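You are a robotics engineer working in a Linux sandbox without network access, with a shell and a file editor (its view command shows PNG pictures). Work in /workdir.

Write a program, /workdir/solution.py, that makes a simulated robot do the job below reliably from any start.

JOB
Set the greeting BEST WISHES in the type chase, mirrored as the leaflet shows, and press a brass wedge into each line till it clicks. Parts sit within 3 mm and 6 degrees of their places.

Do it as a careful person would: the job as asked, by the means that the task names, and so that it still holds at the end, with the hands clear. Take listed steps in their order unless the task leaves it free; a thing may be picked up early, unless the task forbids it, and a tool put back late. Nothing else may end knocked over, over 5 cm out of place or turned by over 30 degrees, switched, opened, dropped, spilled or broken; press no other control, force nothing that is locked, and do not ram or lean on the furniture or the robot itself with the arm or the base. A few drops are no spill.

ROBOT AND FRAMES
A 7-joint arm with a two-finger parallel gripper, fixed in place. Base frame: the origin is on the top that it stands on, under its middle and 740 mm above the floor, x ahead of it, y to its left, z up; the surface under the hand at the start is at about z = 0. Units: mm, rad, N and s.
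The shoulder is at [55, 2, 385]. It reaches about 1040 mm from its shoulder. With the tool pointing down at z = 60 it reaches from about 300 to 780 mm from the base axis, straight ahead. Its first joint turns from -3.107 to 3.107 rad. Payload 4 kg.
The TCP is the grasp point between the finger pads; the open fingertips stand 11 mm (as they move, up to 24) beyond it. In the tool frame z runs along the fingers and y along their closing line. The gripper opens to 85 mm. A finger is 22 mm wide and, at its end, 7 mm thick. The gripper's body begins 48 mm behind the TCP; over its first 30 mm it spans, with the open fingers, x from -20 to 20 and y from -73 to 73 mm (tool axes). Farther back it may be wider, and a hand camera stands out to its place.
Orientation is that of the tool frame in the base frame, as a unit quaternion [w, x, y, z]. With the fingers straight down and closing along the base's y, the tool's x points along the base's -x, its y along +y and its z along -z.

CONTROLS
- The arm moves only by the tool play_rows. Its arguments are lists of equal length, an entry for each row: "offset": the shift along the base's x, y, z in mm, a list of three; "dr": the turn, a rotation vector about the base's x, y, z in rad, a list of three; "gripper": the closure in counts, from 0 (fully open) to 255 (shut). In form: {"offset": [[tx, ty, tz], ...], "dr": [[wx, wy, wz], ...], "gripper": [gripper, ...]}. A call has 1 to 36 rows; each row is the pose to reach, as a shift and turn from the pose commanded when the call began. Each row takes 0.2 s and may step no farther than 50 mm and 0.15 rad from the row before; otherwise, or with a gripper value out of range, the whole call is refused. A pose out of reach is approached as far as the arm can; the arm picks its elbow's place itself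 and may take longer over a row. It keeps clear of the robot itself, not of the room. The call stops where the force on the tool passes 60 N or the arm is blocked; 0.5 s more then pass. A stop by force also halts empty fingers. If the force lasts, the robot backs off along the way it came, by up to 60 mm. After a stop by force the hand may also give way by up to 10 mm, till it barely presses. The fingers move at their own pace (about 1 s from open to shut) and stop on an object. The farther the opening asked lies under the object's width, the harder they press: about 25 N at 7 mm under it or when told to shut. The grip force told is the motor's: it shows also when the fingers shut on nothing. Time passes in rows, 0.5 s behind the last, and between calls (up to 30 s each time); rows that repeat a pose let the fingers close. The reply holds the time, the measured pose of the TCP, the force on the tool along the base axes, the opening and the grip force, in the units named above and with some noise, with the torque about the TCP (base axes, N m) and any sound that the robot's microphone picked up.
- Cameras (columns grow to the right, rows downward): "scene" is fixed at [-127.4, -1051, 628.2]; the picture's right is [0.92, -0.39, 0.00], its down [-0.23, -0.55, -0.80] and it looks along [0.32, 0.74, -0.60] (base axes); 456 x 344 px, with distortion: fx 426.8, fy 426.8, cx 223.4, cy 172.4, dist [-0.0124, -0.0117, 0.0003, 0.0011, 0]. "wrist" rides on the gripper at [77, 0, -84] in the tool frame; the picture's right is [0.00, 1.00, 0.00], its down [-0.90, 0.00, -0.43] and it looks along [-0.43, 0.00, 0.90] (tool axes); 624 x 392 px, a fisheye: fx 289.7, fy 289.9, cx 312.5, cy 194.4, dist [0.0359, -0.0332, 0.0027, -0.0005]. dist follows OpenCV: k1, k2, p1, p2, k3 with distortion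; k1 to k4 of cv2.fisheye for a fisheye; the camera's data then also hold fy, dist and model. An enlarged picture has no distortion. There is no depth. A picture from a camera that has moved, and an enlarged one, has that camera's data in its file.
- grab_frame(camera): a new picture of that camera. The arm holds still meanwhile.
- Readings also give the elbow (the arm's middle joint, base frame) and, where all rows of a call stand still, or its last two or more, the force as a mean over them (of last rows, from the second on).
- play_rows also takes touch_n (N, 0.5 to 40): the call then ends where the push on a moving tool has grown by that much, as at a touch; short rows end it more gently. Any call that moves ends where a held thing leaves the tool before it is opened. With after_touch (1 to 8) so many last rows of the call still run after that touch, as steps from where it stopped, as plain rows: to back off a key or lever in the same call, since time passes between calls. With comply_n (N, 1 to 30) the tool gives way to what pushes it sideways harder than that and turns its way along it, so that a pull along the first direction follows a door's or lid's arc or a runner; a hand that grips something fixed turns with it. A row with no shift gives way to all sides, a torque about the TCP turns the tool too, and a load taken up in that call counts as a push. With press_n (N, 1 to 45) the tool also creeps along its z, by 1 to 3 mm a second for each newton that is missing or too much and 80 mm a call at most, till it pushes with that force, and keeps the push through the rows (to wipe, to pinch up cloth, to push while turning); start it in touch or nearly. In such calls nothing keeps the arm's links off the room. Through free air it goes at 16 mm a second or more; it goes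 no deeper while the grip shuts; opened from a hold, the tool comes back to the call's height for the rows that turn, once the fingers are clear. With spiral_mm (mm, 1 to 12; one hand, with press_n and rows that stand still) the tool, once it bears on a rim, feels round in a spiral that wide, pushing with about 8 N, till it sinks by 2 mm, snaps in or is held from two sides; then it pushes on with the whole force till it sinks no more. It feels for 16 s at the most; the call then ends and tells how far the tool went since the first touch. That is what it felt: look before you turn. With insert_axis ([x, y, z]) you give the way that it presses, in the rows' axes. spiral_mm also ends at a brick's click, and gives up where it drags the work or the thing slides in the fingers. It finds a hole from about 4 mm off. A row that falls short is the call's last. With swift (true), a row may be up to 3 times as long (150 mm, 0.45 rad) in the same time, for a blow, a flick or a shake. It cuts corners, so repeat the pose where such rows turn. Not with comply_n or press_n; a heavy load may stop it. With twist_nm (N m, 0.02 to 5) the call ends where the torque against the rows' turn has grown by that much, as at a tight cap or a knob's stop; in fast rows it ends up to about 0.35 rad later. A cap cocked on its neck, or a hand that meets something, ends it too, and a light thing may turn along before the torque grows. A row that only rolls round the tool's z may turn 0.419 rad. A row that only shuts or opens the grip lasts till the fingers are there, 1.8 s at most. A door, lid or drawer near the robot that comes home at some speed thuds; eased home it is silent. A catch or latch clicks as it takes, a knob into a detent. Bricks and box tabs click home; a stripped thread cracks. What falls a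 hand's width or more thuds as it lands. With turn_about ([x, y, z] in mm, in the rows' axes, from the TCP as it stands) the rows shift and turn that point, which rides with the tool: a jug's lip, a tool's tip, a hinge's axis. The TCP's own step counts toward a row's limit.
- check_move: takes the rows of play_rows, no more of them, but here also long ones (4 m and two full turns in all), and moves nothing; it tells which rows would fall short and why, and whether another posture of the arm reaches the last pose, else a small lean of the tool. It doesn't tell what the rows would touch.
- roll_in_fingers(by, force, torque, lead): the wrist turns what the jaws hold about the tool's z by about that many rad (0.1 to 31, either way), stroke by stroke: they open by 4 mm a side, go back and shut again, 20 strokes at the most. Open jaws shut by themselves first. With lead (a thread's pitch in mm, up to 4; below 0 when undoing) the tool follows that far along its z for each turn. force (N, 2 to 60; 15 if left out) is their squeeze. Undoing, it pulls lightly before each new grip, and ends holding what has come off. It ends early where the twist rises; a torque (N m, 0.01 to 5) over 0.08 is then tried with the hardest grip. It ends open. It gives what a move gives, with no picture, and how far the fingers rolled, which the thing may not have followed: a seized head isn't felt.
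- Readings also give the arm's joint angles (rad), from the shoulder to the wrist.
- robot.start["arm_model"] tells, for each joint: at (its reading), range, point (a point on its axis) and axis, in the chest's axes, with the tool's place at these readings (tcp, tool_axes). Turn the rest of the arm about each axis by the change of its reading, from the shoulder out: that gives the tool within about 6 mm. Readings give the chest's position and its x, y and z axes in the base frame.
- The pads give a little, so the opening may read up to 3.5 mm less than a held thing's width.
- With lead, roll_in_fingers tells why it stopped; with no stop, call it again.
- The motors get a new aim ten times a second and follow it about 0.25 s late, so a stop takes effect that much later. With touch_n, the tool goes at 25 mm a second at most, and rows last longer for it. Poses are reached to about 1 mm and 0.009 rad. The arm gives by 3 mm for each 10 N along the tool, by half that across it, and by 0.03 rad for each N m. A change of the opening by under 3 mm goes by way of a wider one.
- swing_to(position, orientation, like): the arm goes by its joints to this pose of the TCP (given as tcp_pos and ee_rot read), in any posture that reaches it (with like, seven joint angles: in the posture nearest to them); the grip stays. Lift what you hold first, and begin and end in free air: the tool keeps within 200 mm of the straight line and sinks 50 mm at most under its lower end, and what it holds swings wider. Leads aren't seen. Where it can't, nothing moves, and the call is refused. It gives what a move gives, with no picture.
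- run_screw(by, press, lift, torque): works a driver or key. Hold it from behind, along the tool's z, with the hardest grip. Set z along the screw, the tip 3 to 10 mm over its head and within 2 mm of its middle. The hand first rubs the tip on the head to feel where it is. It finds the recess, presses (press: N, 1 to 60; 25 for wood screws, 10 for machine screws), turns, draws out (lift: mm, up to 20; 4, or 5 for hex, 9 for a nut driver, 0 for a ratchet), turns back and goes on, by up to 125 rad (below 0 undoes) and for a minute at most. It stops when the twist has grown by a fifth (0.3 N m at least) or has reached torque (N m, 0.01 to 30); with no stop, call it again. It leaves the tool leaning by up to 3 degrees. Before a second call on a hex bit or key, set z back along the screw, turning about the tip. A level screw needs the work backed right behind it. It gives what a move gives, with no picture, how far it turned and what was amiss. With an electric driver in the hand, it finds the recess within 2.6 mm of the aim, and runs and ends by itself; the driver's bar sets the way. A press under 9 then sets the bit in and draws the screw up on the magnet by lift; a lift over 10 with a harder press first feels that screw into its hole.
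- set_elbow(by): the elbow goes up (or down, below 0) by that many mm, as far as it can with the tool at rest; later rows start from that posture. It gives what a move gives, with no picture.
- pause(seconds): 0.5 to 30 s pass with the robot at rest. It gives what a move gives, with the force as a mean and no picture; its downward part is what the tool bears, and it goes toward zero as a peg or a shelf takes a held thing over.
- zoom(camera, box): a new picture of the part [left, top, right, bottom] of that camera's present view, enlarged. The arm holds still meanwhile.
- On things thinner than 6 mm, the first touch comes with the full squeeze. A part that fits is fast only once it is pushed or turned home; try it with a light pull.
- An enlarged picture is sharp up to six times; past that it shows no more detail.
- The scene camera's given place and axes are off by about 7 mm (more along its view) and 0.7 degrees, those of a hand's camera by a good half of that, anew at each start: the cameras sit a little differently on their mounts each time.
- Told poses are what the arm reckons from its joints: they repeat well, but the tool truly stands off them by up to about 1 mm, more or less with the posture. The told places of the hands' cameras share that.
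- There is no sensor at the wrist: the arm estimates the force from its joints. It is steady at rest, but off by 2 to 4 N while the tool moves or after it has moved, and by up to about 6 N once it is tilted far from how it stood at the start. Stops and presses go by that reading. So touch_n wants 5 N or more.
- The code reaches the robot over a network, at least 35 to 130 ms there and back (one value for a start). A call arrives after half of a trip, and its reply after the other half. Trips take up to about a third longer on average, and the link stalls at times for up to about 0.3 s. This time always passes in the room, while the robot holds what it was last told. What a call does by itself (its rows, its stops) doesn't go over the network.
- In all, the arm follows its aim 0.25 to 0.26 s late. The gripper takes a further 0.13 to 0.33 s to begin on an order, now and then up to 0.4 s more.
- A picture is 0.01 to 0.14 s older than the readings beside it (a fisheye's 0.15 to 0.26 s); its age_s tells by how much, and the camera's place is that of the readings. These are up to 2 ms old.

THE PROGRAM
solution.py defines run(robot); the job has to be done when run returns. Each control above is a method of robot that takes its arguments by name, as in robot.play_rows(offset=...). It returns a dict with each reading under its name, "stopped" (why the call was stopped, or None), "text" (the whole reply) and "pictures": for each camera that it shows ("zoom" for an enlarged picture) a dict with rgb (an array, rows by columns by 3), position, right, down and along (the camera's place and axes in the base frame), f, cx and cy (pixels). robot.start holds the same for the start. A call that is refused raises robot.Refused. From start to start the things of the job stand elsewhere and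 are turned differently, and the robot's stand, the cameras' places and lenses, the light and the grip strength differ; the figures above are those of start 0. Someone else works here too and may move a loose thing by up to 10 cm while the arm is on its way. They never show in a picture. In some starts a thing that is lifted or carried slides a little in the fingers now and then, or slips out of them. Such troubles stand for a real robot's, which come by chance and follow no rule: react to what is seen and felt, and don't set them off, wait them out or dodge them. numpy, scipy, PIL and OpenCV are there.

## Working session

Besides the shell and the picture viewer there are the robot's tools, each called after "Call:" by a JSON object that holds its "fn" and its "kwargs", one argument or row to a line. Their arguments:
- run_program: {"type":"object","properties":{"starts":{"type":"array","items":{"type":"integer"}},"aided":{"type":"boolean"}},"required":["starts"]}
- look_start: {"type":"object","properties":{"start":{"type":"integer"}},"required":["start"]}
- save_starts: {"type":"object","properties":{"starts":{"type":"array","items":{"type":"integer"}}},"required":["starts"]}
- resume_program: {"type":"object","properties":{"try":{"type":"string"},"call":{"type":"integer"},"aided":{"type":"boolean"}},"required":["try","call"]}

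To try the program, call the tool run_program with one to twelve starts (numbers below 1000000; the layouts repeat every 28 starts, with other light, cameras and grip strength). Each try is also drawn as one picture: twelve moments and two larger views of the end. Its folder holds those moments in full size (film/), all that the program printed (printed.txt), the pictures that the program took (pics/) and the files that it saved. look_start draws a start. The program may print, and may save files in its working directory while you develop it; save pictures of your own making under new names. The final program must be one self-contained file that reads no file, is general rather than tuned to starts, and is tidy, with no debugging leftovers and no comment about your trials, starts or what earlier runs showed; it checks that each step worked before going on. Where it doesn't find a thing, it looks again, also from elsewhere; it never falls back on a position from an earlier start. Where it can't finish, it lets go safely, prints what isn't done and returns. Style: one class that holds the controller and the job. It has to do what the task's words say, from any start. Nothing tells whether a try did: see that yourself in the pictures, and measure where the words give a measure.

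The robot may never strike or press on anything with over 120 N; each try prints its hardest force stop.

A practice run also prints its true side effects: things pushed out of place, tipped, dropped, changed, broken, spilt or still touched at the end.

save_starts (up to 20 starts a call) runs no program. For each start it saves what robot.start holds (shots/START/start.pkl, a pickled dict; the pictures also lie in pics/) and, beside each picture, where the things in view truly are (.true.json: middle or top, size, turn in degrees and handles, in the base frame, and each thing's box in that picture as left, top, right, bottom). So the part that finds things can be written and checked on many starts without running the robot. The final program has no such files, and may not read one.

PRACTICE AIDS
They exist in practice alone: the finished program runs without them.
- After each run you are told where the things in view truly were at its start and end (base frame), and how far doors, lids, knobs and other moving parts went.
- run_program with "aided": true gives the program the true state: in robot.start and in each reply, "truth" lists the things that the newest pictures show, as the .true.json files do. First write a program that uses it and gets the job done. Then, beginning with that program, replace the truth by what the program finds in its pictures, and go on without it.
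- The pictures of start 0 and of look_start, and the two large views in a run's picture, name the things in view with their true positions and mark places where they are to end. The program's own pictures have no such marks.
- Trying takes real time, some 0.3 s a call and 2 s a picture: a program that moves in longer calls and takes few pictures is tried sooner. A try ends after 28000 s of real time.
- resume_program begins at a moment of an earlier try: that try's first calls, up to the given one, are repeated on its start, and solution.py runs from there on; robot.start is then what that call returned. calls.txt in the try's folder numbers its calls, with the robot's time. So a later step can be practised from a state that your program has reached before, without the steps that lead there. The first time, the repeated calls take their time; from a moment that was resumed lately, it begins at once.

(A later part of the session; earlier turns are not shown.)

```bash
cd /workdir && ls && wc -l src/*.py && cat tmp/ed.py && cat tmp/t28.py && cat build.py
```

```text
build.py
pics
runs
shots
solution.py
src
src_before_tidy
start0
tmp
    81 src/a_head.py
    40 src/b_glyphs.py
   242 src/c_helpers.py
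   363 src/d_arm.py
   600 src/e_sight.py
   649 src/f_job.py
     2 src/y_run.py
   173 src/z_dev.py
  2150 total
def sub(path, old, new, count=1):
    path='/workdir/src/'+path.replace('.py','')+'.py'
    s=open(path).read(); assert old in s, (path, old); open(path,'w').write(s.replace(old,new,count))
def between(path, a, b, new):
    path='/workdir/src/'+path.replace('.py','')+'.py'
    s=open(path).read(); i=s.index(a); j=s.index(b,i+1) if b else len(s); open(path,'w').write(s[:i]+new+s[j:])
from rp import *
import os,sol
from multiprocessing import Pool
def mkedges(low,top,inner=None):
    def f(eye):
        body=rectangle(CHASE_HALF[0],CHASE_TOP/2,CHASE_TOP/2)
        out,inn=prism_edges(body,CHASE_HALF[1],eye,top,3)
        out[out[:,2]<CHASE_TOP-.5,6:]=low
        edges=[out,loop(PLATE,CHASE_TOP,WARM,2)]+[loop(np.add(ARROW,(0,y)),CHASE_TOP,RED,2) for y,_ in LINES]
        if inner: edges.append(inn[inn[:,2]>CHASE_TOP-.5])
        return np.vstack(edges)
    return f
S,D=np.array(SLATE),np.array(DARK)
V={'base':mkedges(S,S),'low+.3':mkedges(S+.3*D,S),'low+.6':mkedges(S+.6*D,S),'all+.2':mkedges(S+.4*D,S+.2*D),'low+.3 inner':mkedges(S+.3*D,S,1)}
def job(run):
    T,L=load(run); out={k:[] for k in V}
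    for i,e in enumerate(L):
        if e['by'][-1]!='set_part' or e['state']['held'] is None: continue
        for k,v in copy.deepcopy(e['state']).items(): setattr(T,k,v)
        v=view(T,e); h=grow(T.hidden(v,T.solids(v)),3)
        ref=upright(L[7]['state']['chase']); 
        # entry height point under the tool, as seen from the camera
        p=to_local(ref,T.tool()[:3,3]); p[2]=CHASE_TOP
        for k,f in V.items():
            pose,share=T.align(v,upright(T.chase),f,(3,3,.7,.001,.001,.03),(3,1.5,.8),h,upright(T.chase))
            d=to_local(ref,to_base(pose,p))-p
            out[k].append((share,*d,np.sign(T.tool()[:3,0]@ref[:3,0]),np.degrees(wrap(heading(pose[:3,0])-heading(ref[:3,0])))))
    res={}
    for k,a in out.items():
        a=np.array(a)
        for s in (-1,1):
            m=a[:,4]==s
            if m.any(): a[m,1:3]-=np.median(a[m,1:3],0)
        a[:,5]-=np.median(a[:,5]); res[k]=a
    return res
if __name__=='__main__':
    runs=[r for r in sorted(os.listdir('/workdir/runs')) if r[:3] in('017','021','022')]
    with Pool(2) as p: R=p.map(job,runs)
    for k in V:
        a=np.vstack([r[k] for r in R])
        print(k.ljust(14),len(a),'share',R_(np.percentile(a[:,0],[0,1,5,50]),2),'|dx|',R_(np.percentile(abs(a[:,1]),[50,95,100]),2),'|dy|',R_(np.percentile(abs(a[:,2]),[50,95,99,100]),2),'dz',R_(np.percentile(a[:,3],[0,5,50,95,100]),1),'yaw',R_(np.percentile(abs(a[:,5]),[50,95,100]),2))
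import sys,glob
mode=sys.argv[1] if len(sys.argv)>1 else 'dev'
files=['a_head','b_glyphs','c_helpers','d_arm','e_sight','f_job']+(['y_run'] if mode=='final' else ['z_dev'])
parts=[open(f'/workdir/src/{f}.py').read().strip('\n') for f in files]
glue={'d_arm':'\n\n\n','y_run':'\n\n\n','z_dev':'\n\n\n'}
out=''
for f,p in zip(files,parts): out+=(glue.get(f,'\n\n') if out else '')+p
dest=sys.argv[2] if len(sys.argv)>2 else '/workdir/solution.py'
open(dest,'w').write(out+'\n'); compile(out,dest,'exec'); print(dest,out.count('\n')+1,'lines')
```

```bash
cd /workdir && cat src/f_job.py
```

```text
    # ---- Looking around

    def look(self, target, distance, radius, yaw=None):
        """Takes the camera to a steep and free view of the target, and gives the picture."""
        states = grid((0,), (0,), (0,), np.radians(np.arange(0, 360, 15)),
                      np.radians((-20, -10, 0, 12, 25, 40, 55)), (0,))
        poses = tool_poses(states)
        rays = poses[:, :3, :3] @ SIGHT
        poses[:, :3, 3] = target - distance * rays - poses[:, :3, :3] @ self.mount[:3, 3]
        sight = target - rays[:, None] * np.linspace(30, distance, 16)[:, None]
        blocked = np.minimum(self.leaflet_distance(sight), self.stand_distance(sight)) < 15
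        wish, weight = (tool_state(self.tool())[3], 0.3) if yaw is None else (yaw, 3.0)
        costs = (self.posture(poses)[1] + 8 * (1 + rays[:, 2]) + 8 * blocked.mean(1)
                 + weight * abs(wrap(states[:, 3] - wish)))
        costs[self.clearance(poses, FULL_OPENING, load=self.load()) < 15] = np.inf
        order = [index for index in np.argsort(costs)[:12] if np.isfinite(costs[index])]
        self.travel(*poses[order])
        if not self.held:
            self.set_opening(FULL_OPENING)
        return self.zoom(target, radius)

    def scan(self, target, distance=430, radius=240, yaw=None):
        """Looks at a stretch of the table, and enlarges what is new there or gone from it."""
        view, measured = self.look(target, distance, radius, yaw), self.chase
        if self.see_chase(view) and abs(self.chase - measured)[:2, 3].max() < 5:
            self.chase = measured
        self.chart(view)
        hidden = self.hidden(view, self.solids(view))
        spots = self.spots(view, hidden)
        known = [middle(part) for part in self.parts if part.kind and part.score > SURE]
        places = [spot for spot in spots if not any(length(spot - place) < 14 for place in known)]
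        places += [place for place in map(middle, self.parts)
                   if not sample(hidden.view(np.uint8), self.project(view, [place]))[0]
                   and not any(length(spot - place) < 14 for spot in spots)]
        while places:
            toward = np.mean([way for way in places - places[0] if length(way) < 80], axis=0)
            centre = places[0] + unit(toward) * min(length(toward), 38)
            self.observe(self.zoom(centre, 72))
            places = [place for place in places if length(place - centre) > 45]

    def any_yaw(self):
        return self.random.uniform(-np.pi, np.pi)

    def table_spots(self, along=(-310, 30, 370), out=(-40, -370)):
        """Places that are spread over the table before the leaflet, in a winding order."""
        places = [(x, y, 0) for row, y in enumerate(out) for x in along[::1 - 2 * (row % 2)]]
        return to_base(self.leaflet, places)

    def find_leaflet(self):
        """The leaflet, seen by the fixed camera, marks the workplace and the wall behind it."""
        start = self.tool()
        self.glide(moved(start, max(0, 390 - start[2, 3]) * UP), step=40)
        view = self.view_of(self.robot.grab_frame(camera="scene")["pictures"]["scene"])
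        likeness, pose = self.spot_leaflet(view, np.radians(np.arange(0, 360, 3)),
                                           np.arange(200, 900, 12))
        if likeness < 0.55:
            turn = -0.5 * np.sign(self.reading["joint angles"][0]) * UP
            self.glide(frame(self.shoulder, turn) @ frame(-self.shoulder) @ self.tool(), step=40)
            raise RuntimeError("the leaflet is not in view")
        self.leaflet = pose

    def measure_chase(self):
        """Finds the chase before the leaflet, and measures it and the camera from four sides."""
        spread = 8 + 25 * min(self.setbacks, 8)
        spot = to_base(self.leaflet, (30, -240, 0)) + self.random.normal(0, spread, 3) * (1, 1, 0)
        view = self.look(spot, 430, 260)
        self.set_balance(view)
        centre = to_base(self.spot_chase(view), CHASE_TOP * UP)
        bearing = heading(centre - self.shoulder)
        turns = np.array([-1.9, -0.6, 0.6, 1.9]) * np.copysign(1, -self.reading["joint angles"][6])
        if not self.calibrate([self.look(centre, distance, 125, bearing + turn)
                               for turn, distance in zip(turns, (210, 300, 210, 300))]):
            raise RuntimeError("the chase is not found")

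    def survey(self):
        """Measures the leaflet and lists the parts on the table."""
        for shift in (0, -90, 90):
            if self.leaflet_margin > 10:
                with contextlib.suppress(RuntimeError):
                    facing = heading(self.leaflet[:3, 1])
                    self.fit_leaflet(self.look(self.on_sheet((shift, 120)), 480, 270, facing))
        for spot in self.table_spots():
            with contextlib.suppress(RuntimeError):
                self.scan(spot)
        self.surveyed = True

    def find_chase(self):
        """Looks for the chase around its last place, from higher up."""
        for how in ((330, 200), (450, 280, self.any_yaw())):
            if self.see_chase(self.look(self.chase[:3, 3], *how)):
                return
        raise RuntimeError("the chase is not where it was")

    def search(self, kind):
        """Looks at whatever is in doubt, then over the whole table, until such a part is known."""
        self.dropped.add(kind)
        needed = [slot.kind for slot in self.slots if slot.seat is None] + ["A", "R"]
        known = [part.kind for part in self.parts]
        doubtful = [part for part in self.parts if known.count(part.kind) > needed.count(part.kind)]
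        doubtful = [middle(part) for part in sorted(doubtful, key=lambda part: part.score)
                    if length(middle(part) - self.chase[:3, 3]) < 700]
        doubtful.sort(key=lambda place: length(place - self.tool()[:3, 3]))
        looks = [(place, 230, 70, None) for place in doubtful[:6]]
        looks += [(spot, 370, 210, None)
                  for spot in self.table_spots((-410, -140, 140, 410), (-470, -220, 30))]
        looks += [(place, 230, 70, self.any_yaw()) for place in doubtful]
        for place, *how in looks:
            with contextlib.suppress(RuntimeError):
                self.scan(place + self.random.normal(0, 8, 3) * (1, 1, 0), *how)
            if any(part.kind == kind for part in self.parts):
                return
        self.setbacks += 10
        raise RuntimeError(f"no {kind} is found")

    # ---- Picking up

    def setting_holds(self, part, slot):
        """Holds that take a standing part straight to its slot, the fingers clear of the type."""
        holds = []
        if part.kind != slot.kind or part.pose[2, 2] < 0.99:
            return holds
        shift = -max(0.0, FINGER_HALF + 2.3 - WIDTHS[part.kind] / 2)
        flips = (0, np.pi) if part.kind in SYMMETRIC else (0,)
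        for flip, yaw, rise in grid(flips, (0, np.pi), (0, 2)):
            hand = tool_poses([shift, 0, GRIP_HEIGHT + rise + fingertip(DEPTH), yaw, 0, 0])[0]
            hold = Record(pose=part.pose @ frame(turn=flip * UP) @ hand @ frame(self.aim_error),
                          grip=np.linalg.inv(hand), width=DEPTH, spread=DEPTH)
            hold.cost = rise / 3 + self.setting_strain(slot, hold.grip)
            holds.append(hold)
        return holds

    @staticmethod
    def landings(grip):
        """The sides on which a part that is held like this can be put down, the foot first."""
        ups = np.array([grip[:3, :3] @ frame(turn=side)[2, :3] for side in SIDES])
        tilts = np.degrees(np.arctan2(ups[:, 0], -ups[:, 2]))
        return np.flatnonzero((abs(ups[:, 1]) < 0.25) & (tilts > -47) & (tilts < 66))

    def carrying_holds(self, part, skews, rolls):
        """Holds of any tilt that serve to take a part to a better place or to stand it up.

        The hand may be askew or lean sideways; the closing fingers then turn the part square.
        """
        holds, tilts = [], np.radians(np.arange(-40, 61, 10))
        for axis, sign, tilt in itertools.product((0, 1), (1, -1), tilts):
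            across, width = sign * part.pose[:3, axis], (WIDTHS[part.kind], DEPTH)[axis]
            down = unit(across * across[2] - UP)
            axes = frame(middle(part))
            axes[:3, :3] = np.array([np.cross(across, down), across, down]).T
            hand = axes @ frame(turn=(0, tilt, 0))
            sides = self.landings(np.linalg.inv(hand) @ part.pose)
            if abs(across[2]) > 0.6 or not len(sides):
                continue
            further_turns = int(sides[0] > 0) + int(sides[0] > 4)
            cost = 4 + max(tilt, -2 * tilt) + 3 * abs(across[2]) + 20 * further_turns
            turns = [(skew, roll, changed(np.eye(4), (0, 0, 0, 0, 0, skew), axes)
                      @ changed(np.eye(4), (0, 0, 0, roll, 0, 0), axes))
                     for skew, roll in np.radians(grid(skews, rolls))]
            later_up = part.pose[:3, :3] @ frame(turn=SIDES[sides[0]])[2, :3]
            later_floor = (to_base(part.pose, corners(part.kind)) @ later_up).min()
            for rise, depth in ((4, 9), (3, 5), (7, 8), (7, 4)):
                hand[:3, 3] = middle(part) + rise * UP + (depth - fingertip(width)) * hand[:3, 2]
                tips = to_base(hand, grid((-FINGER_HALF, FINGER_HALF), (0,), (fingertip(width),)))
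                hand[:3, 3] += later_up * max(0.0, later_floor + 3 - (tips @ later_up).min())
                grip = np.linalg.inv(hand) @ part.pose
                holds += [Record(pose=turn @ hand, grip=grip, width=width,
                                 spread=width + 20 * abs(skew) + 12 * abs(roll),
                                 cost=cost + 5 * abs(skew) + 9 * abs(roll) + (rise - depth + 5) / 6)
                          for skew, roll, turn in turns]
        return holds

    def best_hold(self, part, holds):
        """The best of the holds that the arm reaches and that leave room for the hand, if any."""
        if not holds:
            return None
        poses = np.array([hold.pose for hold in holds])
        costs = np.array([hold.cost for hold in holds])
        costs += np.maximum(self.posture(poses)[1], self.posture(poses @ frame(-HOVER * UP))[1])
        costs += 0.15 * abs(wrap(heading(poses[:, :3, 1]) - heading(self.tool()[:3, 1])))
        for failed in self.failed_holds:
            apart = (poses - failed)[:, :3] * (30, 30, 30, 1)
            costs += 3 * (length(apart.reshape(len(poses), -1)) < 9)
        best = Record(cost=np.inf)
        for index in np.argsort(costs):
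            if costs[index] >= best.cost:
                break
            hold = holds[index]
            room = self.clearance(hold.pose[None], hold.width, part)[0] + 0.5
            for play in (16, 10, 6) if room > 1 else ():
                way = np.array([hold.pose @ frame(-back * UP) for back in (0, 8, 18, 32, HOVER)])
                gap = min(room, self.clearance(way, hold.spread + play, part).min())
                cost = costs[index] + (16 - play) / 12 + max(0, 4 - gap) / 2
                if gap > 1 and cost < best.cost:
                    best = Record(pose=hold.pose, grip=hold.grip.copy(), width=hold.width,
                                  opening=hold.spread + play, hover=way[-1], part=part, pull=None,
                                  cost=cost)
        return best if np.isfinite(best.cost) else None

    def pulls(self, part):
        """Free ways along the table on which a part gets out of a tight corner, the best first."""
        choices = grid(np.radians(np.arange(0, 360, 15)), (40, 60, 80, 100, 125))
        pulls = level(choices[:, 0]) * choices[:, 1:]
        ends = middle(part) + pulls
        costs = length(ends - self.shoulder) / 60 - np.minimum(self.room_distance(ends), 100) / 15
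        around = (ends * (1, 1, 0))[:, None] + 32 * level(np.arange(12) * np.pi / 6) + 6 * UP
        costs += 1.5 * (self.gaps(around, 0, part).min(1) < 0)
        body = to_base(part.pose, corners(part.kind)) + 3 * UP
        body += 6 * unit((body - middle(part)) * (1, 1, 0))
        shares = np.linspace(0.2, 1, 12)[:, None, None]
        gaps = [self.gaps(body + shares * pull, 0, part).min() for pull in pulls]
        return pulls[[index for index in np.argsort(costs) if gaps[index] > 0]]

    def dragging_hold(self, part):
        """A way to slide the part elsewhere with the shut fingers on its top, if there is one."""
        angles = np.radians(grid(range(0, 360, 10), range(-20, 61, 10), range(-48, 49, 12)))
        poses = tool_poses(np.c_[np.zeros((len(angles), 3)), angles])
        tips = turned(poses, grid((-FINGER_HALF, FINGER_HALF), (-7, 7), (fingertip(0),)))
        weights = np.exp(-tips[..., 2:] / 1.5)
        lowest = np.c_[((tips * weights).sum(1) / weights.sum(1))[:, :2], tips[..., 2].min(1)]
        top = np.r_[middle(part)[:2], to_base(part.pose, corners(part.kind))[:, 2].max()]
        back = frame(-HOVER * UP)
        for pull in self.pulls(part)[:12]:
            poses[:, :3, 3] = top - 3 * unit(pull) - lowest
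            ends = shifted(poses, pull)
            costs = np.max([self.posture(way)[1] for way in (poses, ends, poses @ back)], 0)
            costs += length(angles[:, 1:])
            within = np.flatnonzero(np.isfinite(costs))
            if not len(within):
                continue
            gaps = np.min([self.clearance(way[within], 0, part) for way in
                           (poses, (poses + ends) / 2, ends, poses @ back, ends @ back)], 0)
            if gaps.max() > 0:
                tightness = np.where(gaps > 0, np.maximum(10 - gaps, 0) / 3, np.inf)
                best = within[np.argmin(costs[within] + tightness)]
                return Record(pose=poses[best], cost=DRAGGING_COST, opening=0, part=part, pull=pull,
                              hover=poses[best] @ back)
        return None

    def choose_hold(self, part, slot):
        """A hold on the part, as plain as the room around it allows; None if there is none."""
        hold = self.best_hold(part, self.setting_holds(part, slot))
        if hold is None or hold.cost > 4:
            hold = self.best_hold(part, self.setting_holds(part, slot)
                                  + self.carrying_holds(part, (0, -10, 10, -20, 20), (0,)))
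        if hold is None or hold.cost > 9:
            hold = self.best_hold(part, self.setting_holds(part, slot) + self.carrying_holds(
                part, np.arange(-32, 33, 8), np.arange(-24, 25, 8)))
        if hold is None or DRAGGING_COST < hold.cost < 20:
            hold = self.dragging_hold(part) or hold
        return hold

    def choose_part(self, slot):
        """A hold on what has to be picked up next."""
        wanted = [part for part in self.parts if part.kind and len(self.floors(middle(part))) > 1]
        if not wanted and not any(part.kind == slot.kind for part in self.parts):
            self.search(slot.kind)
        wanted = wanted or [part for part in self.parts if part.kind == slot.kind]
        in_the_way = [part for part in self.parts if part.kind not in (None, "A", "R")
< truncated lines 260-346 >
...ft, away in ((12, 0), (5, HOVER), (2, 2 * HOVER))])
            rooms = [self.clearance(way[1:], self.opening(), load=self.load())[0]
                     if np.isfinite(self.posture(way)[1]).all() else -np.inf for way in ways]
            first, last = ways[np.argmax(np.minimum(rooms, 8))]
            self.play([first if height > 12 else last, *self.straight(last, 20, first)])

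    def check_hold(self):
        """Notices a part that has slipped out of the fingers."""
        if self.held and self.opening() < self.held.width - 3:
            self.dropped.add(self.held.kind)
            self.fall = to_base(self.tool() @ self.held.grip, (0, 0, 0)) * (1, 1, 0)
            kind, self.held = self.held.kind, None
            raise RuntimeError(f"the {kind} slipped out of the fingers")

    # ---- Putting down

    def let_go(self, opening):
        kind, pose = self.held.kind, self.tool() @ self.held.grip
        self.held = None
        self.set_opening(opening)
        return Record(kind=kind, pose=pose, score=LIKELY)

    def free_spots(self):
        """Places on the bare table or in a tray that are handy and well away from everything."""
        table = grow((self.plain > 0) | (self.ground == 0), -5) & grow(self.ground == 0, -9)
        spots = self.cells.reshape(MAP_SHAPE + (3,)) + self.ground[..., None] * UP
        spots = spots[::5, ::5][(table | grow(self.ground == TRAY_FLOOR, -7))[::5, ::5]]
        room = np.min([box_distance(to_local(pose, spots + 10 * UP), low, high)
                       for pose, low, high in self.low_boxes()], 0)
        room = np.minimum(room, self.room_distance(spots) - 40)
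        radius = length((spots - self.shoulder)[:, :2])
        costs = (length(spots - self.tool()[:3, 3]) / 300 + length(spots - self.chase[:3, 3]) / 600
                 + np.maximum(60 - room, 0) / 10 + np.maximum(abs(radius - 470) - 130, 0) / 20)
        return spots[[index for index in np.argsort(costs)[:150] if room[index] > 30]]

    def prospects(self, kind, places):
        """For a part that rests on the same side at each place, how awkward its next hold is."""
        part = Record(kind=kind, pose=places[0])
        slots = [slot for slot in self.open_slots() if slot.kind == kind]
        if not slots:
            return 0.0
        holds = self.setting_holds(part, slots[0]) or self.carrying_holds(part, (0,), (0,))
        poses = places[:, None] @ np.linalg.inv([hold.grip for hold in holds])
        strains = self.posture(poses.reshape(-1, 4, 4), 2.8)[1].reshape(len(places), -1)
        costs = np.minimum([hold.cost for hold in holds], 50.0)
        return np.minimum(strains + costs - costs.min(), 10).min(1)

    def choose_landing(self, spots):
        """Poses for the held part, standing if it can, at the first spot that suits the arm."""
        kind, grip, back = self.held.kind, np.linalg.inv(self.held.grip), frame(-HOVER * UP)
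        for side, spot in itertools.product(self.landings(self.held.grip), spots):
            places = np.array([resting(kind, frame(turn=yaw * UP) @ frame(turn=SIDES[side]), spot)
                               for yaw in np.radians(np.arange(0, 360, 15))])
            poses = places @ grip
            costs = self.posture(poses)[1] + self.posture(poses @ back)[1]
            costs += self.prospects(kind, places)
            room = np.minimum(self.clearance(shifted(poses, 6 * UP), self.held.width + 16),
                              self.clearance(poses @ back, self.held.width + 16))
            good = np.flatnonzero((costs < 2.5) & (room > 4))
            if len(good):
                costs += 0.3 * abs(wrap(heading(poses[:, :3, 1]) - heading(self.tool()[:3, 1])))
                costs += self.random.uniform(0, self.regrips, len(costs))
                return places[good[np.argsort(costs[good])[:4]]]
        raise RuntimeError("there is no free place for the held part")

    def put_down(self):
        """Puts the held part on a free spot, from where it can be gripped anew."""
        self.see_hold()
        places = self.choose_landing(self.free_spots())
        hovers = shifted(places @ np.linalg.inv(self.held.grip), (CARRY_HEIGHT - 33) * UP)
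        place = places[self.travel(*hovers)]
        self.observe(self.zoom(place[:3, 3], 70))
        if any(length(middle(part) - place[:3, 3]) < 42 for part in self.parts):
            raise RuntimeError("the free spot is taken")
        self.see_hold()
        goal = place @ np.linalg.inv(self.held.grip)
        self.glide(moved(goal, 25 * UP))
        self.glide(moved(goal, -0.5 * UP), touch=8, rest=1)
        self.check_hold()
        if self.tool()[2, 3] > goal[2, 3] + 6:
            self.parts.append(obstacle(place[:2, 3], (20, 20), 0))
            raise RuntimeError("something lies under the held part")
        part = self.let_go(self.held.width + 16)
        self.glide(self.tool() @ frame(-HOVER * UP))
        self.parts.append(part)
        self.regrips += 1
        self.setbacks += self.regrips > 3

    def lower_and_let_go(self):
        """Leaves the held part on whatever is under it."""
        height = to_base(self.tool(), self.load())[:, 2].min()
        self.glide(moved(self.tool(), -height * UP), touch=8, rest=1)
        self.let_go(self.held.width + 8)
        self.rise()

    # ---- Setting

    def seat_for(self, slot):
        """Where the part belongs, in the chase's frame; a wedge goes to the middle of the gap."""
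        x = slot.x
        before = self.slots[slot.number - 1]
        if slot.kind == "wedge":
            end = before.x if before.seat is None else before.seat[0, 3]
            x = (end - WIDTHS[before.kind] / 2 - LINE_END) / 2
        return frame((x, slot.y, CHASE_FLOOR))

    def over_slot(self, slot, grip, heights=(0, CARRY_HEIGHT - 45), back=0.0):
        """Tool poses that hold a part so high over its seat, and so far back from its neighbour."""
        seat = self.chase @ self.seat_for(slot)
        places = np.array([seat @ frame((-back, 0, height)) for height in heights])
        return places @ np.linalg.inv(grip)

    def setting_strain(self, slot, grip):
        """How awkward it is to set a part that is held like this (inf: the hand has no room)."""
        poses = self.over_slot(slot, grip)
        return self.posture(poses)[1].max() if self.clearance(poses, RELEASE).min() > 0 else np.inf

    def suits(self, slot):
        """Whether the part, as it is held, can be set with the fingers clear of chase and type."""
        held = self.held
        if held.kind != slot.kind or not held.trusted or abs(held.grip[1, 1]) < 0.99:
            return False
        pads = to_local(held.grip, grid((-FINGER_HALF, FINGER_HALF), (0,),
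                                        fingertip(DEPTH) - np.array([0, 12])))
        return (pads[:, 2].min() > CHASE_TOP - CHASE_FLOOR + 0.4 and held.grip[2, 2] < -0.93
                and (slot.first or pads[:, 0].max() < WIDTHS[slot.kind] / 2 + 0.3)
                and np.isfinite(self.setting_strain(slot, held.grip)))

    def set_part(self, slot):
        """Lowers the held part into the line and slides it up to its neighbour."""
        last = slot.kind == "wedge" or self.slots[slot.number + 1].seat is not None
        before = self.slots[slot.number - 1]
        slack = 0.0 if slot.first or before.seat is None else max(0.0, before.x - before.seat[0, 3])
        back = 0.0 if last else 2.2 + slack
        self.travel(self.over_slot(slot, self.held.grip, back=back)[1])
        if not self.see_chase(self.zoom(to_base(self.chase, (slot.x, slot.y, CHASE_TOP)), 110)):
            return self.find_chase()
        self.held.trusted = self.see_hold()
        self.learn_aim()
        entry, above, high = self.over_slot(slot, self.held.grip, (0.3, 13, 26), back)
        if not self.suits(slot) or length(difference(high, self.tool())[:2]) > 15:
            return
        self.glide(high)
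        self.glide(above, touch=12, rest=1)
        self.settle(above)
        self.glide(entry, step=4, touch=14, rest=1)
        self.check_hold()
        if slot.kind == "wedge" and self.tool()[2, 3] < entry[2, 3] + 5:
            self.push_home(slot, entry, (2, 4, 6))
        elif self.tool()[2, 3] > entry[2, 3] + 2.5:
            self.glide(high)
            raise RuntimeError(f"the {slot.kind} did not go into the line")
        elif not last:
            snug = self.over_slot(slot, self.held.grip, (0.3,), -0.9)[0]
            self.glide(snug, step=1, touch=9, rest=2)
        self.let_go(RELEASE)
        slot.seat, self.regrips = self.seat_for(slot), 0
        self.glide(moved(self.tool(), 40 * UP), rest=2)
        self.check_seats([slot], self.zoom(to_base(self.chase, (slot.x, slot.y, CHASE_TOP)), 75))

    def learn_aim(self):
        """Corrects later holds by a share of how far the held part sits off its aim."""
        if self.held.aim is not None:
            miss = (self.held.grip - self.held.aim)[:3, 3] * (1, 0, 1)
            if length(miss) < 4:
                self.aim_error = np.clip(self.aim_error + 0.4 * miss, -3, 3)
            self.held.aim = None

    def push_home(self, slot, contact, depths):
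        """Presses step by step past the first contact till the wedge clicks or gives no more.

        Tells whether it gave no more.
        """
        for depth in depths:
            if slot.clicked:
                break
            free = self.glide(moved(contact, -depth * UP), step=1.5, touch=20, rest=1)
            if not free or self.reading["ft_force"][2] > 25:
                return True
        return self.reading["ft_force"][2] > 10

    def press(self, slot):
        """Presses a wedge with the shut fingers; one that is still fast does not click again."""
        seat = self.chase @ slot.seat
        hands = seat @ tool_poses([(-6, 0, BODY + fingertip(0), yaw, 0, 0) for yaw in (0, np.pi)])
        hands = hands[np.argsort(self.posture(hands)[1])]
        contact = hands[self.travel(*shifted(hands, 30 * UP))]
        self.set_opening(0)
        self.glide(contact, step=5, touch=10)
        firm = self.push_home(slot, self.tool(), (3, 5, 7, 9, 12, 15))
        fast = slot.doubted and firm and abs(self.tool()[2, 3] - contact[2, 3]) < 3
        slot.clicked, slot.doubted = slot.clicked or fast, False
        self.glide(moved(contact, 30 * UP))
        if not slot.clicked and not slot.doubted:
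            self.setbacks += 2
            self.unset(slot)
            self.checked.discard(slot.y)
            raise RuntimeError("the wedge did not click")

    def unset(self, slot):
        """Counts a slot's part as loose again, so that it is looked at and set anew."""
        self.parts.append(Record(kind=slot.kind, pose=self.chase @ slot.seat, score=0.0))
        self.dropped.add(slot.kind)
        self.fall = to_base(self.chase, slot.seat[:3, 3])
        slot.seat, slot.clicked, slot.doubted = None, False, False

    def misplaced(self, slots, view):
        """The slots whose parts the picture does not show in their places."""
        if not self.see_chase(view):
            return slots
        self.tint_glare(view)
        wrong = []
        for slot in slots:
            part = self.see_seat(view, slot)
            if part.seated:
                slot.seat = part.seat
            else:
                wrong.append(slot)
        return wrong

    def check_seats(self, slots, view):
        """Parts that looks from several sides do not show in their places count as loose again."""
        wrong = self.misplaced(slots, view)
        for y in (0, -110, -60):
            if wrong:
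                beside = (self.random.uniform(-1, 1) * y, y, CHASE_TOP)
                self.look(to_base(self.chase, beside), 220, 60)
                wrong = self.misplaced(wrong, self.zoom(to_base(self.chase, CHASE_TOP * UP), 110))
        for slot in wrong:
            self.unset(slot)
        if wrong:
            raise RuntimeError(f"the {wrong[0].kind} is not in its place")

    def check_line(self, y):
        """Makes sure that a line is complete and right before its wedge goes in."""
        slots = [slot for slot in self.slots if slot.y == y and slot.seat is not None]
        self.check_seats(slots, self.look(to_base(self.chase, (0, y, CHASE_TOP)), 220, 100))
        self.checked.add(y)

    # ---- The job

    def open_slots(self):
        return [slot for slot in self.slots
                if slot.seat is None or slot.kind == "wedge" and not slot.clicked]

    def step(self):
        """Does the next thing that the state of the work calls for."""
        empty = [slot for slot in self.slots if slot.seat is None]
        loose = [slot for slot in self.open_slots() if slot.seat is not None]
        if self.leaflet is None:
            self.find_leaflet()
        elif self.chase is None:
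            self.measure_chase()
        elif not self.surveyed:
            self.survey()
        elif self.fall is not None:
            place, self.fall = self.fall, None
            self.scan(place, 330, 170)
        elif self.held and empty and self.suits(empty[0]):
            self.set_part(empty[0])
        elif self.held:
            self.put_down()
        elif loose:
            self.press(loose[0])
        elif not empty:
            self.withdraw()
            self.finished = not self.open_slots()
        elif empty[0].kind == "wedge" and empty[0].y not in self.checked:
            self.check_line(empty[0].y)
        else:
            self.fetch(empty[0])

    def attempt(self, action):
        """Runs an action; after a setback the hand is taken up, so that the work can go on."""
        try:
            action()
        except (RuntimeError, ValueError, IndexError, cv2.error, self.robot.Refused) as trouble:
            print(f"Setback: {trouble}")
            self.setbacks += 1
            if self.leaflet is not None:
                with contextlib.suppress(RuntimeError, self.robot.Refused):
                    self.rise()
                    self.check_hold()

    def withdraw(self):
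        """Leaves the hand high over the chase, with a last look at both lines."""
        view = self.look(to_base(self.chase, CHASE_TOP * UP), 260, 110)
        self.check_seats([slot for slot in self.slots if slot.seat is not None], view)

    def work(self):
        for _ in range(200):
            if not self.finished and self.setbacks <= 45:
                self.attempt(self.step)
        for action in (self.put_down, self.put_down, self.put_down, self.lower_and_let_go):
            if self.held:
                self.attempt(action)
        if self.chase is not None and not self.finished:
            self.attempt(self.withdraw)
        for slot in self.open_slots():
            line = 1 + [y for y, _ in LINES].index(slot.y)
            print(f"Not done: the {slot.kind} in line {line} is not",
                  "in its place" if slot.seat is None else "pressed home")
        if not self.open_slots():
            print("Both lines are set and their wedges have clicked.")
```

```bash
cd /workdir && sed -n 255,350p src/f_job.py
```

```text
        wanted = [part for part in self.parts if part.kind and len(self.floors(middle(part))) > 1]
        if not wanted and not any(part.kind == slot.kind for part in self.parts):
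            self.search(slot.kind)
        wanted = wanted or [part for part in self.parts if part.kind == slot.kind]
        in_the_way = [part for part in self.parts if part.kind not in (None, "A", "R")
                      and any(0 < length(middle(part) - middle(other)) < 90 for other in wanted)]
        for parts in (wanted, in_the_way):
            holds = [hold for hold in (self.choose_hold(part, slot) for part in parts) if hold]
            if holds:
                return min(holds, key=lambda hold: hold.cost
                           + length(middle(hold.part) - self.tool()[:3, 3]) / 400)
        self.scan(middle(wanted[0]), 330, 150, self.any_yaw())
        raise RuntimeError(f"the hand finds no room at the {wanted[0].kind}")

    def confirm(self, sought):
        """The part as a close look shows it, or else as a second look from above has shown it."""
        known, place = list(self.parts), middle(sought)
        self.observe(self.zoom(place, 55))
        near = [part for part in self.parts
                if part.kind == sought.kind and length(middle(part) - place) < 25]
        fresh = [part for part in near if not any(part is old for old in known)]
        if fresh or near and near[0].score > LIKELY and length(self.overlooked - place) < 10:
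            return (fresh + near)[0]
        self.overlooked = place
        self.scan(place, 330, 170)
        raise RuntimeError(f"the {sought.kind} is not where it was")

    def fetch(self, slot):
        """Goes to the part, has a close look at it and picks it up."""
        hold = self.choose_part(slot)
        for _ in range(4):
            self.failed_holds.append(hold.pose)
            self.set_opening(hold.opening)
            self.travel(hold.hover)
            part = self.confirm(hold.part)
            self.failed_holds.pop()
            hold = self.choose_hold(part, slot)
            if hold is None:
                raise RuntimeError(f"the hand finds no room at the {part.kind}")
            offset = difference(hold.hover, self.tool())
            if length(offset[:3]) < 20 and length(offset[3:]) < 0.25:
                break
        else:
            self.set_opening(hold.opening)
            self.travel(hold.hover)
        self.set_opening(hold.opening)
        self.glide(hold.hover, rest=1)
        if hold.pull is None:
            self.pick_up(hold)
        else:
            self.drag(hold)

    def give_up(self, hold):
        self.set_opening(hold.opening)
        self.glide(hold.hover)
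        self.failed_holds.append(hold.pose)
        self.dropped.add(hold.part.kind)
        raise RuntimeError(f"the fingers did not get hold of the {hold.part.kind}")

    def drag(self, hold):
        self.glide(moved(hold.pose, 6 * UP), touch=12, rest=1)
        self.glide(moved(hold.pose, -2 * UP), step=1.5, touch=8, rest=1)
        self.glide(moved(self.tool(), hold.pull - 1.5 * UP), step=5, touch=25, rest=1)
        away = self.straight(self.tool() @ frame(-HOVER * UP), 25)
        self.play([moved(self.tool(), 8 * UP), *away])
        self.rise()
        self.dropped.add(hold.part.kind)
        self.failed_holds.append(hold.pose)
        self.fall = middle(hold.part) + hold.pull / 2

    def pick_up(self, hold):
        if not self.glide(hold.pose, touch=12, rest=1):
            self.give_up(hold)
        self.set_opening(hold.width - 8)
        if not -3.5 < self.opening() - hold.width < 2:
            self.give_up(hold)
        self.parts = [part for part in self.parts if part is not hold.part]
        self.failed_holds.append(hold.pose)
        self.held = Record(kind=hold.part.kind, width=self.opening(), grip=hold.grip, trusted=True,
                           aim=hold.grip)
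        self.rise()
        self.check_hold()

    def rise(self):
        """Takes the hand to the carrying height: straight up if there is room, else backwards."""
        start = self.tool()
        lowest = start[2, 3] - 35 if self.held is None else to_base(start, self.load())[:, 2].min()
        height = CARRY_HEIGHT - 35 - lowest
        if height > 1:
            back = -start[:3, 2] * (1, 1, 0)
            ways = np.array([[moved(start, lift * UP), moved(start, height * UP + away * back)]
                             for lift, away in ((12, 0), (5, HOVER), (2, 2 * HOVER))])
            rooms = [self.clearance(way[1:], self.opening(), load=self.load())[0]
                     if np.isfinite(self.posture(way)[1]).all() else -np.inf for way in ways]
            first, last = ways[np.argmax(np.minimum(rooms, 8))]
            self.play([first if height > 12 else last, *self.straight(last, 20, first)])
```

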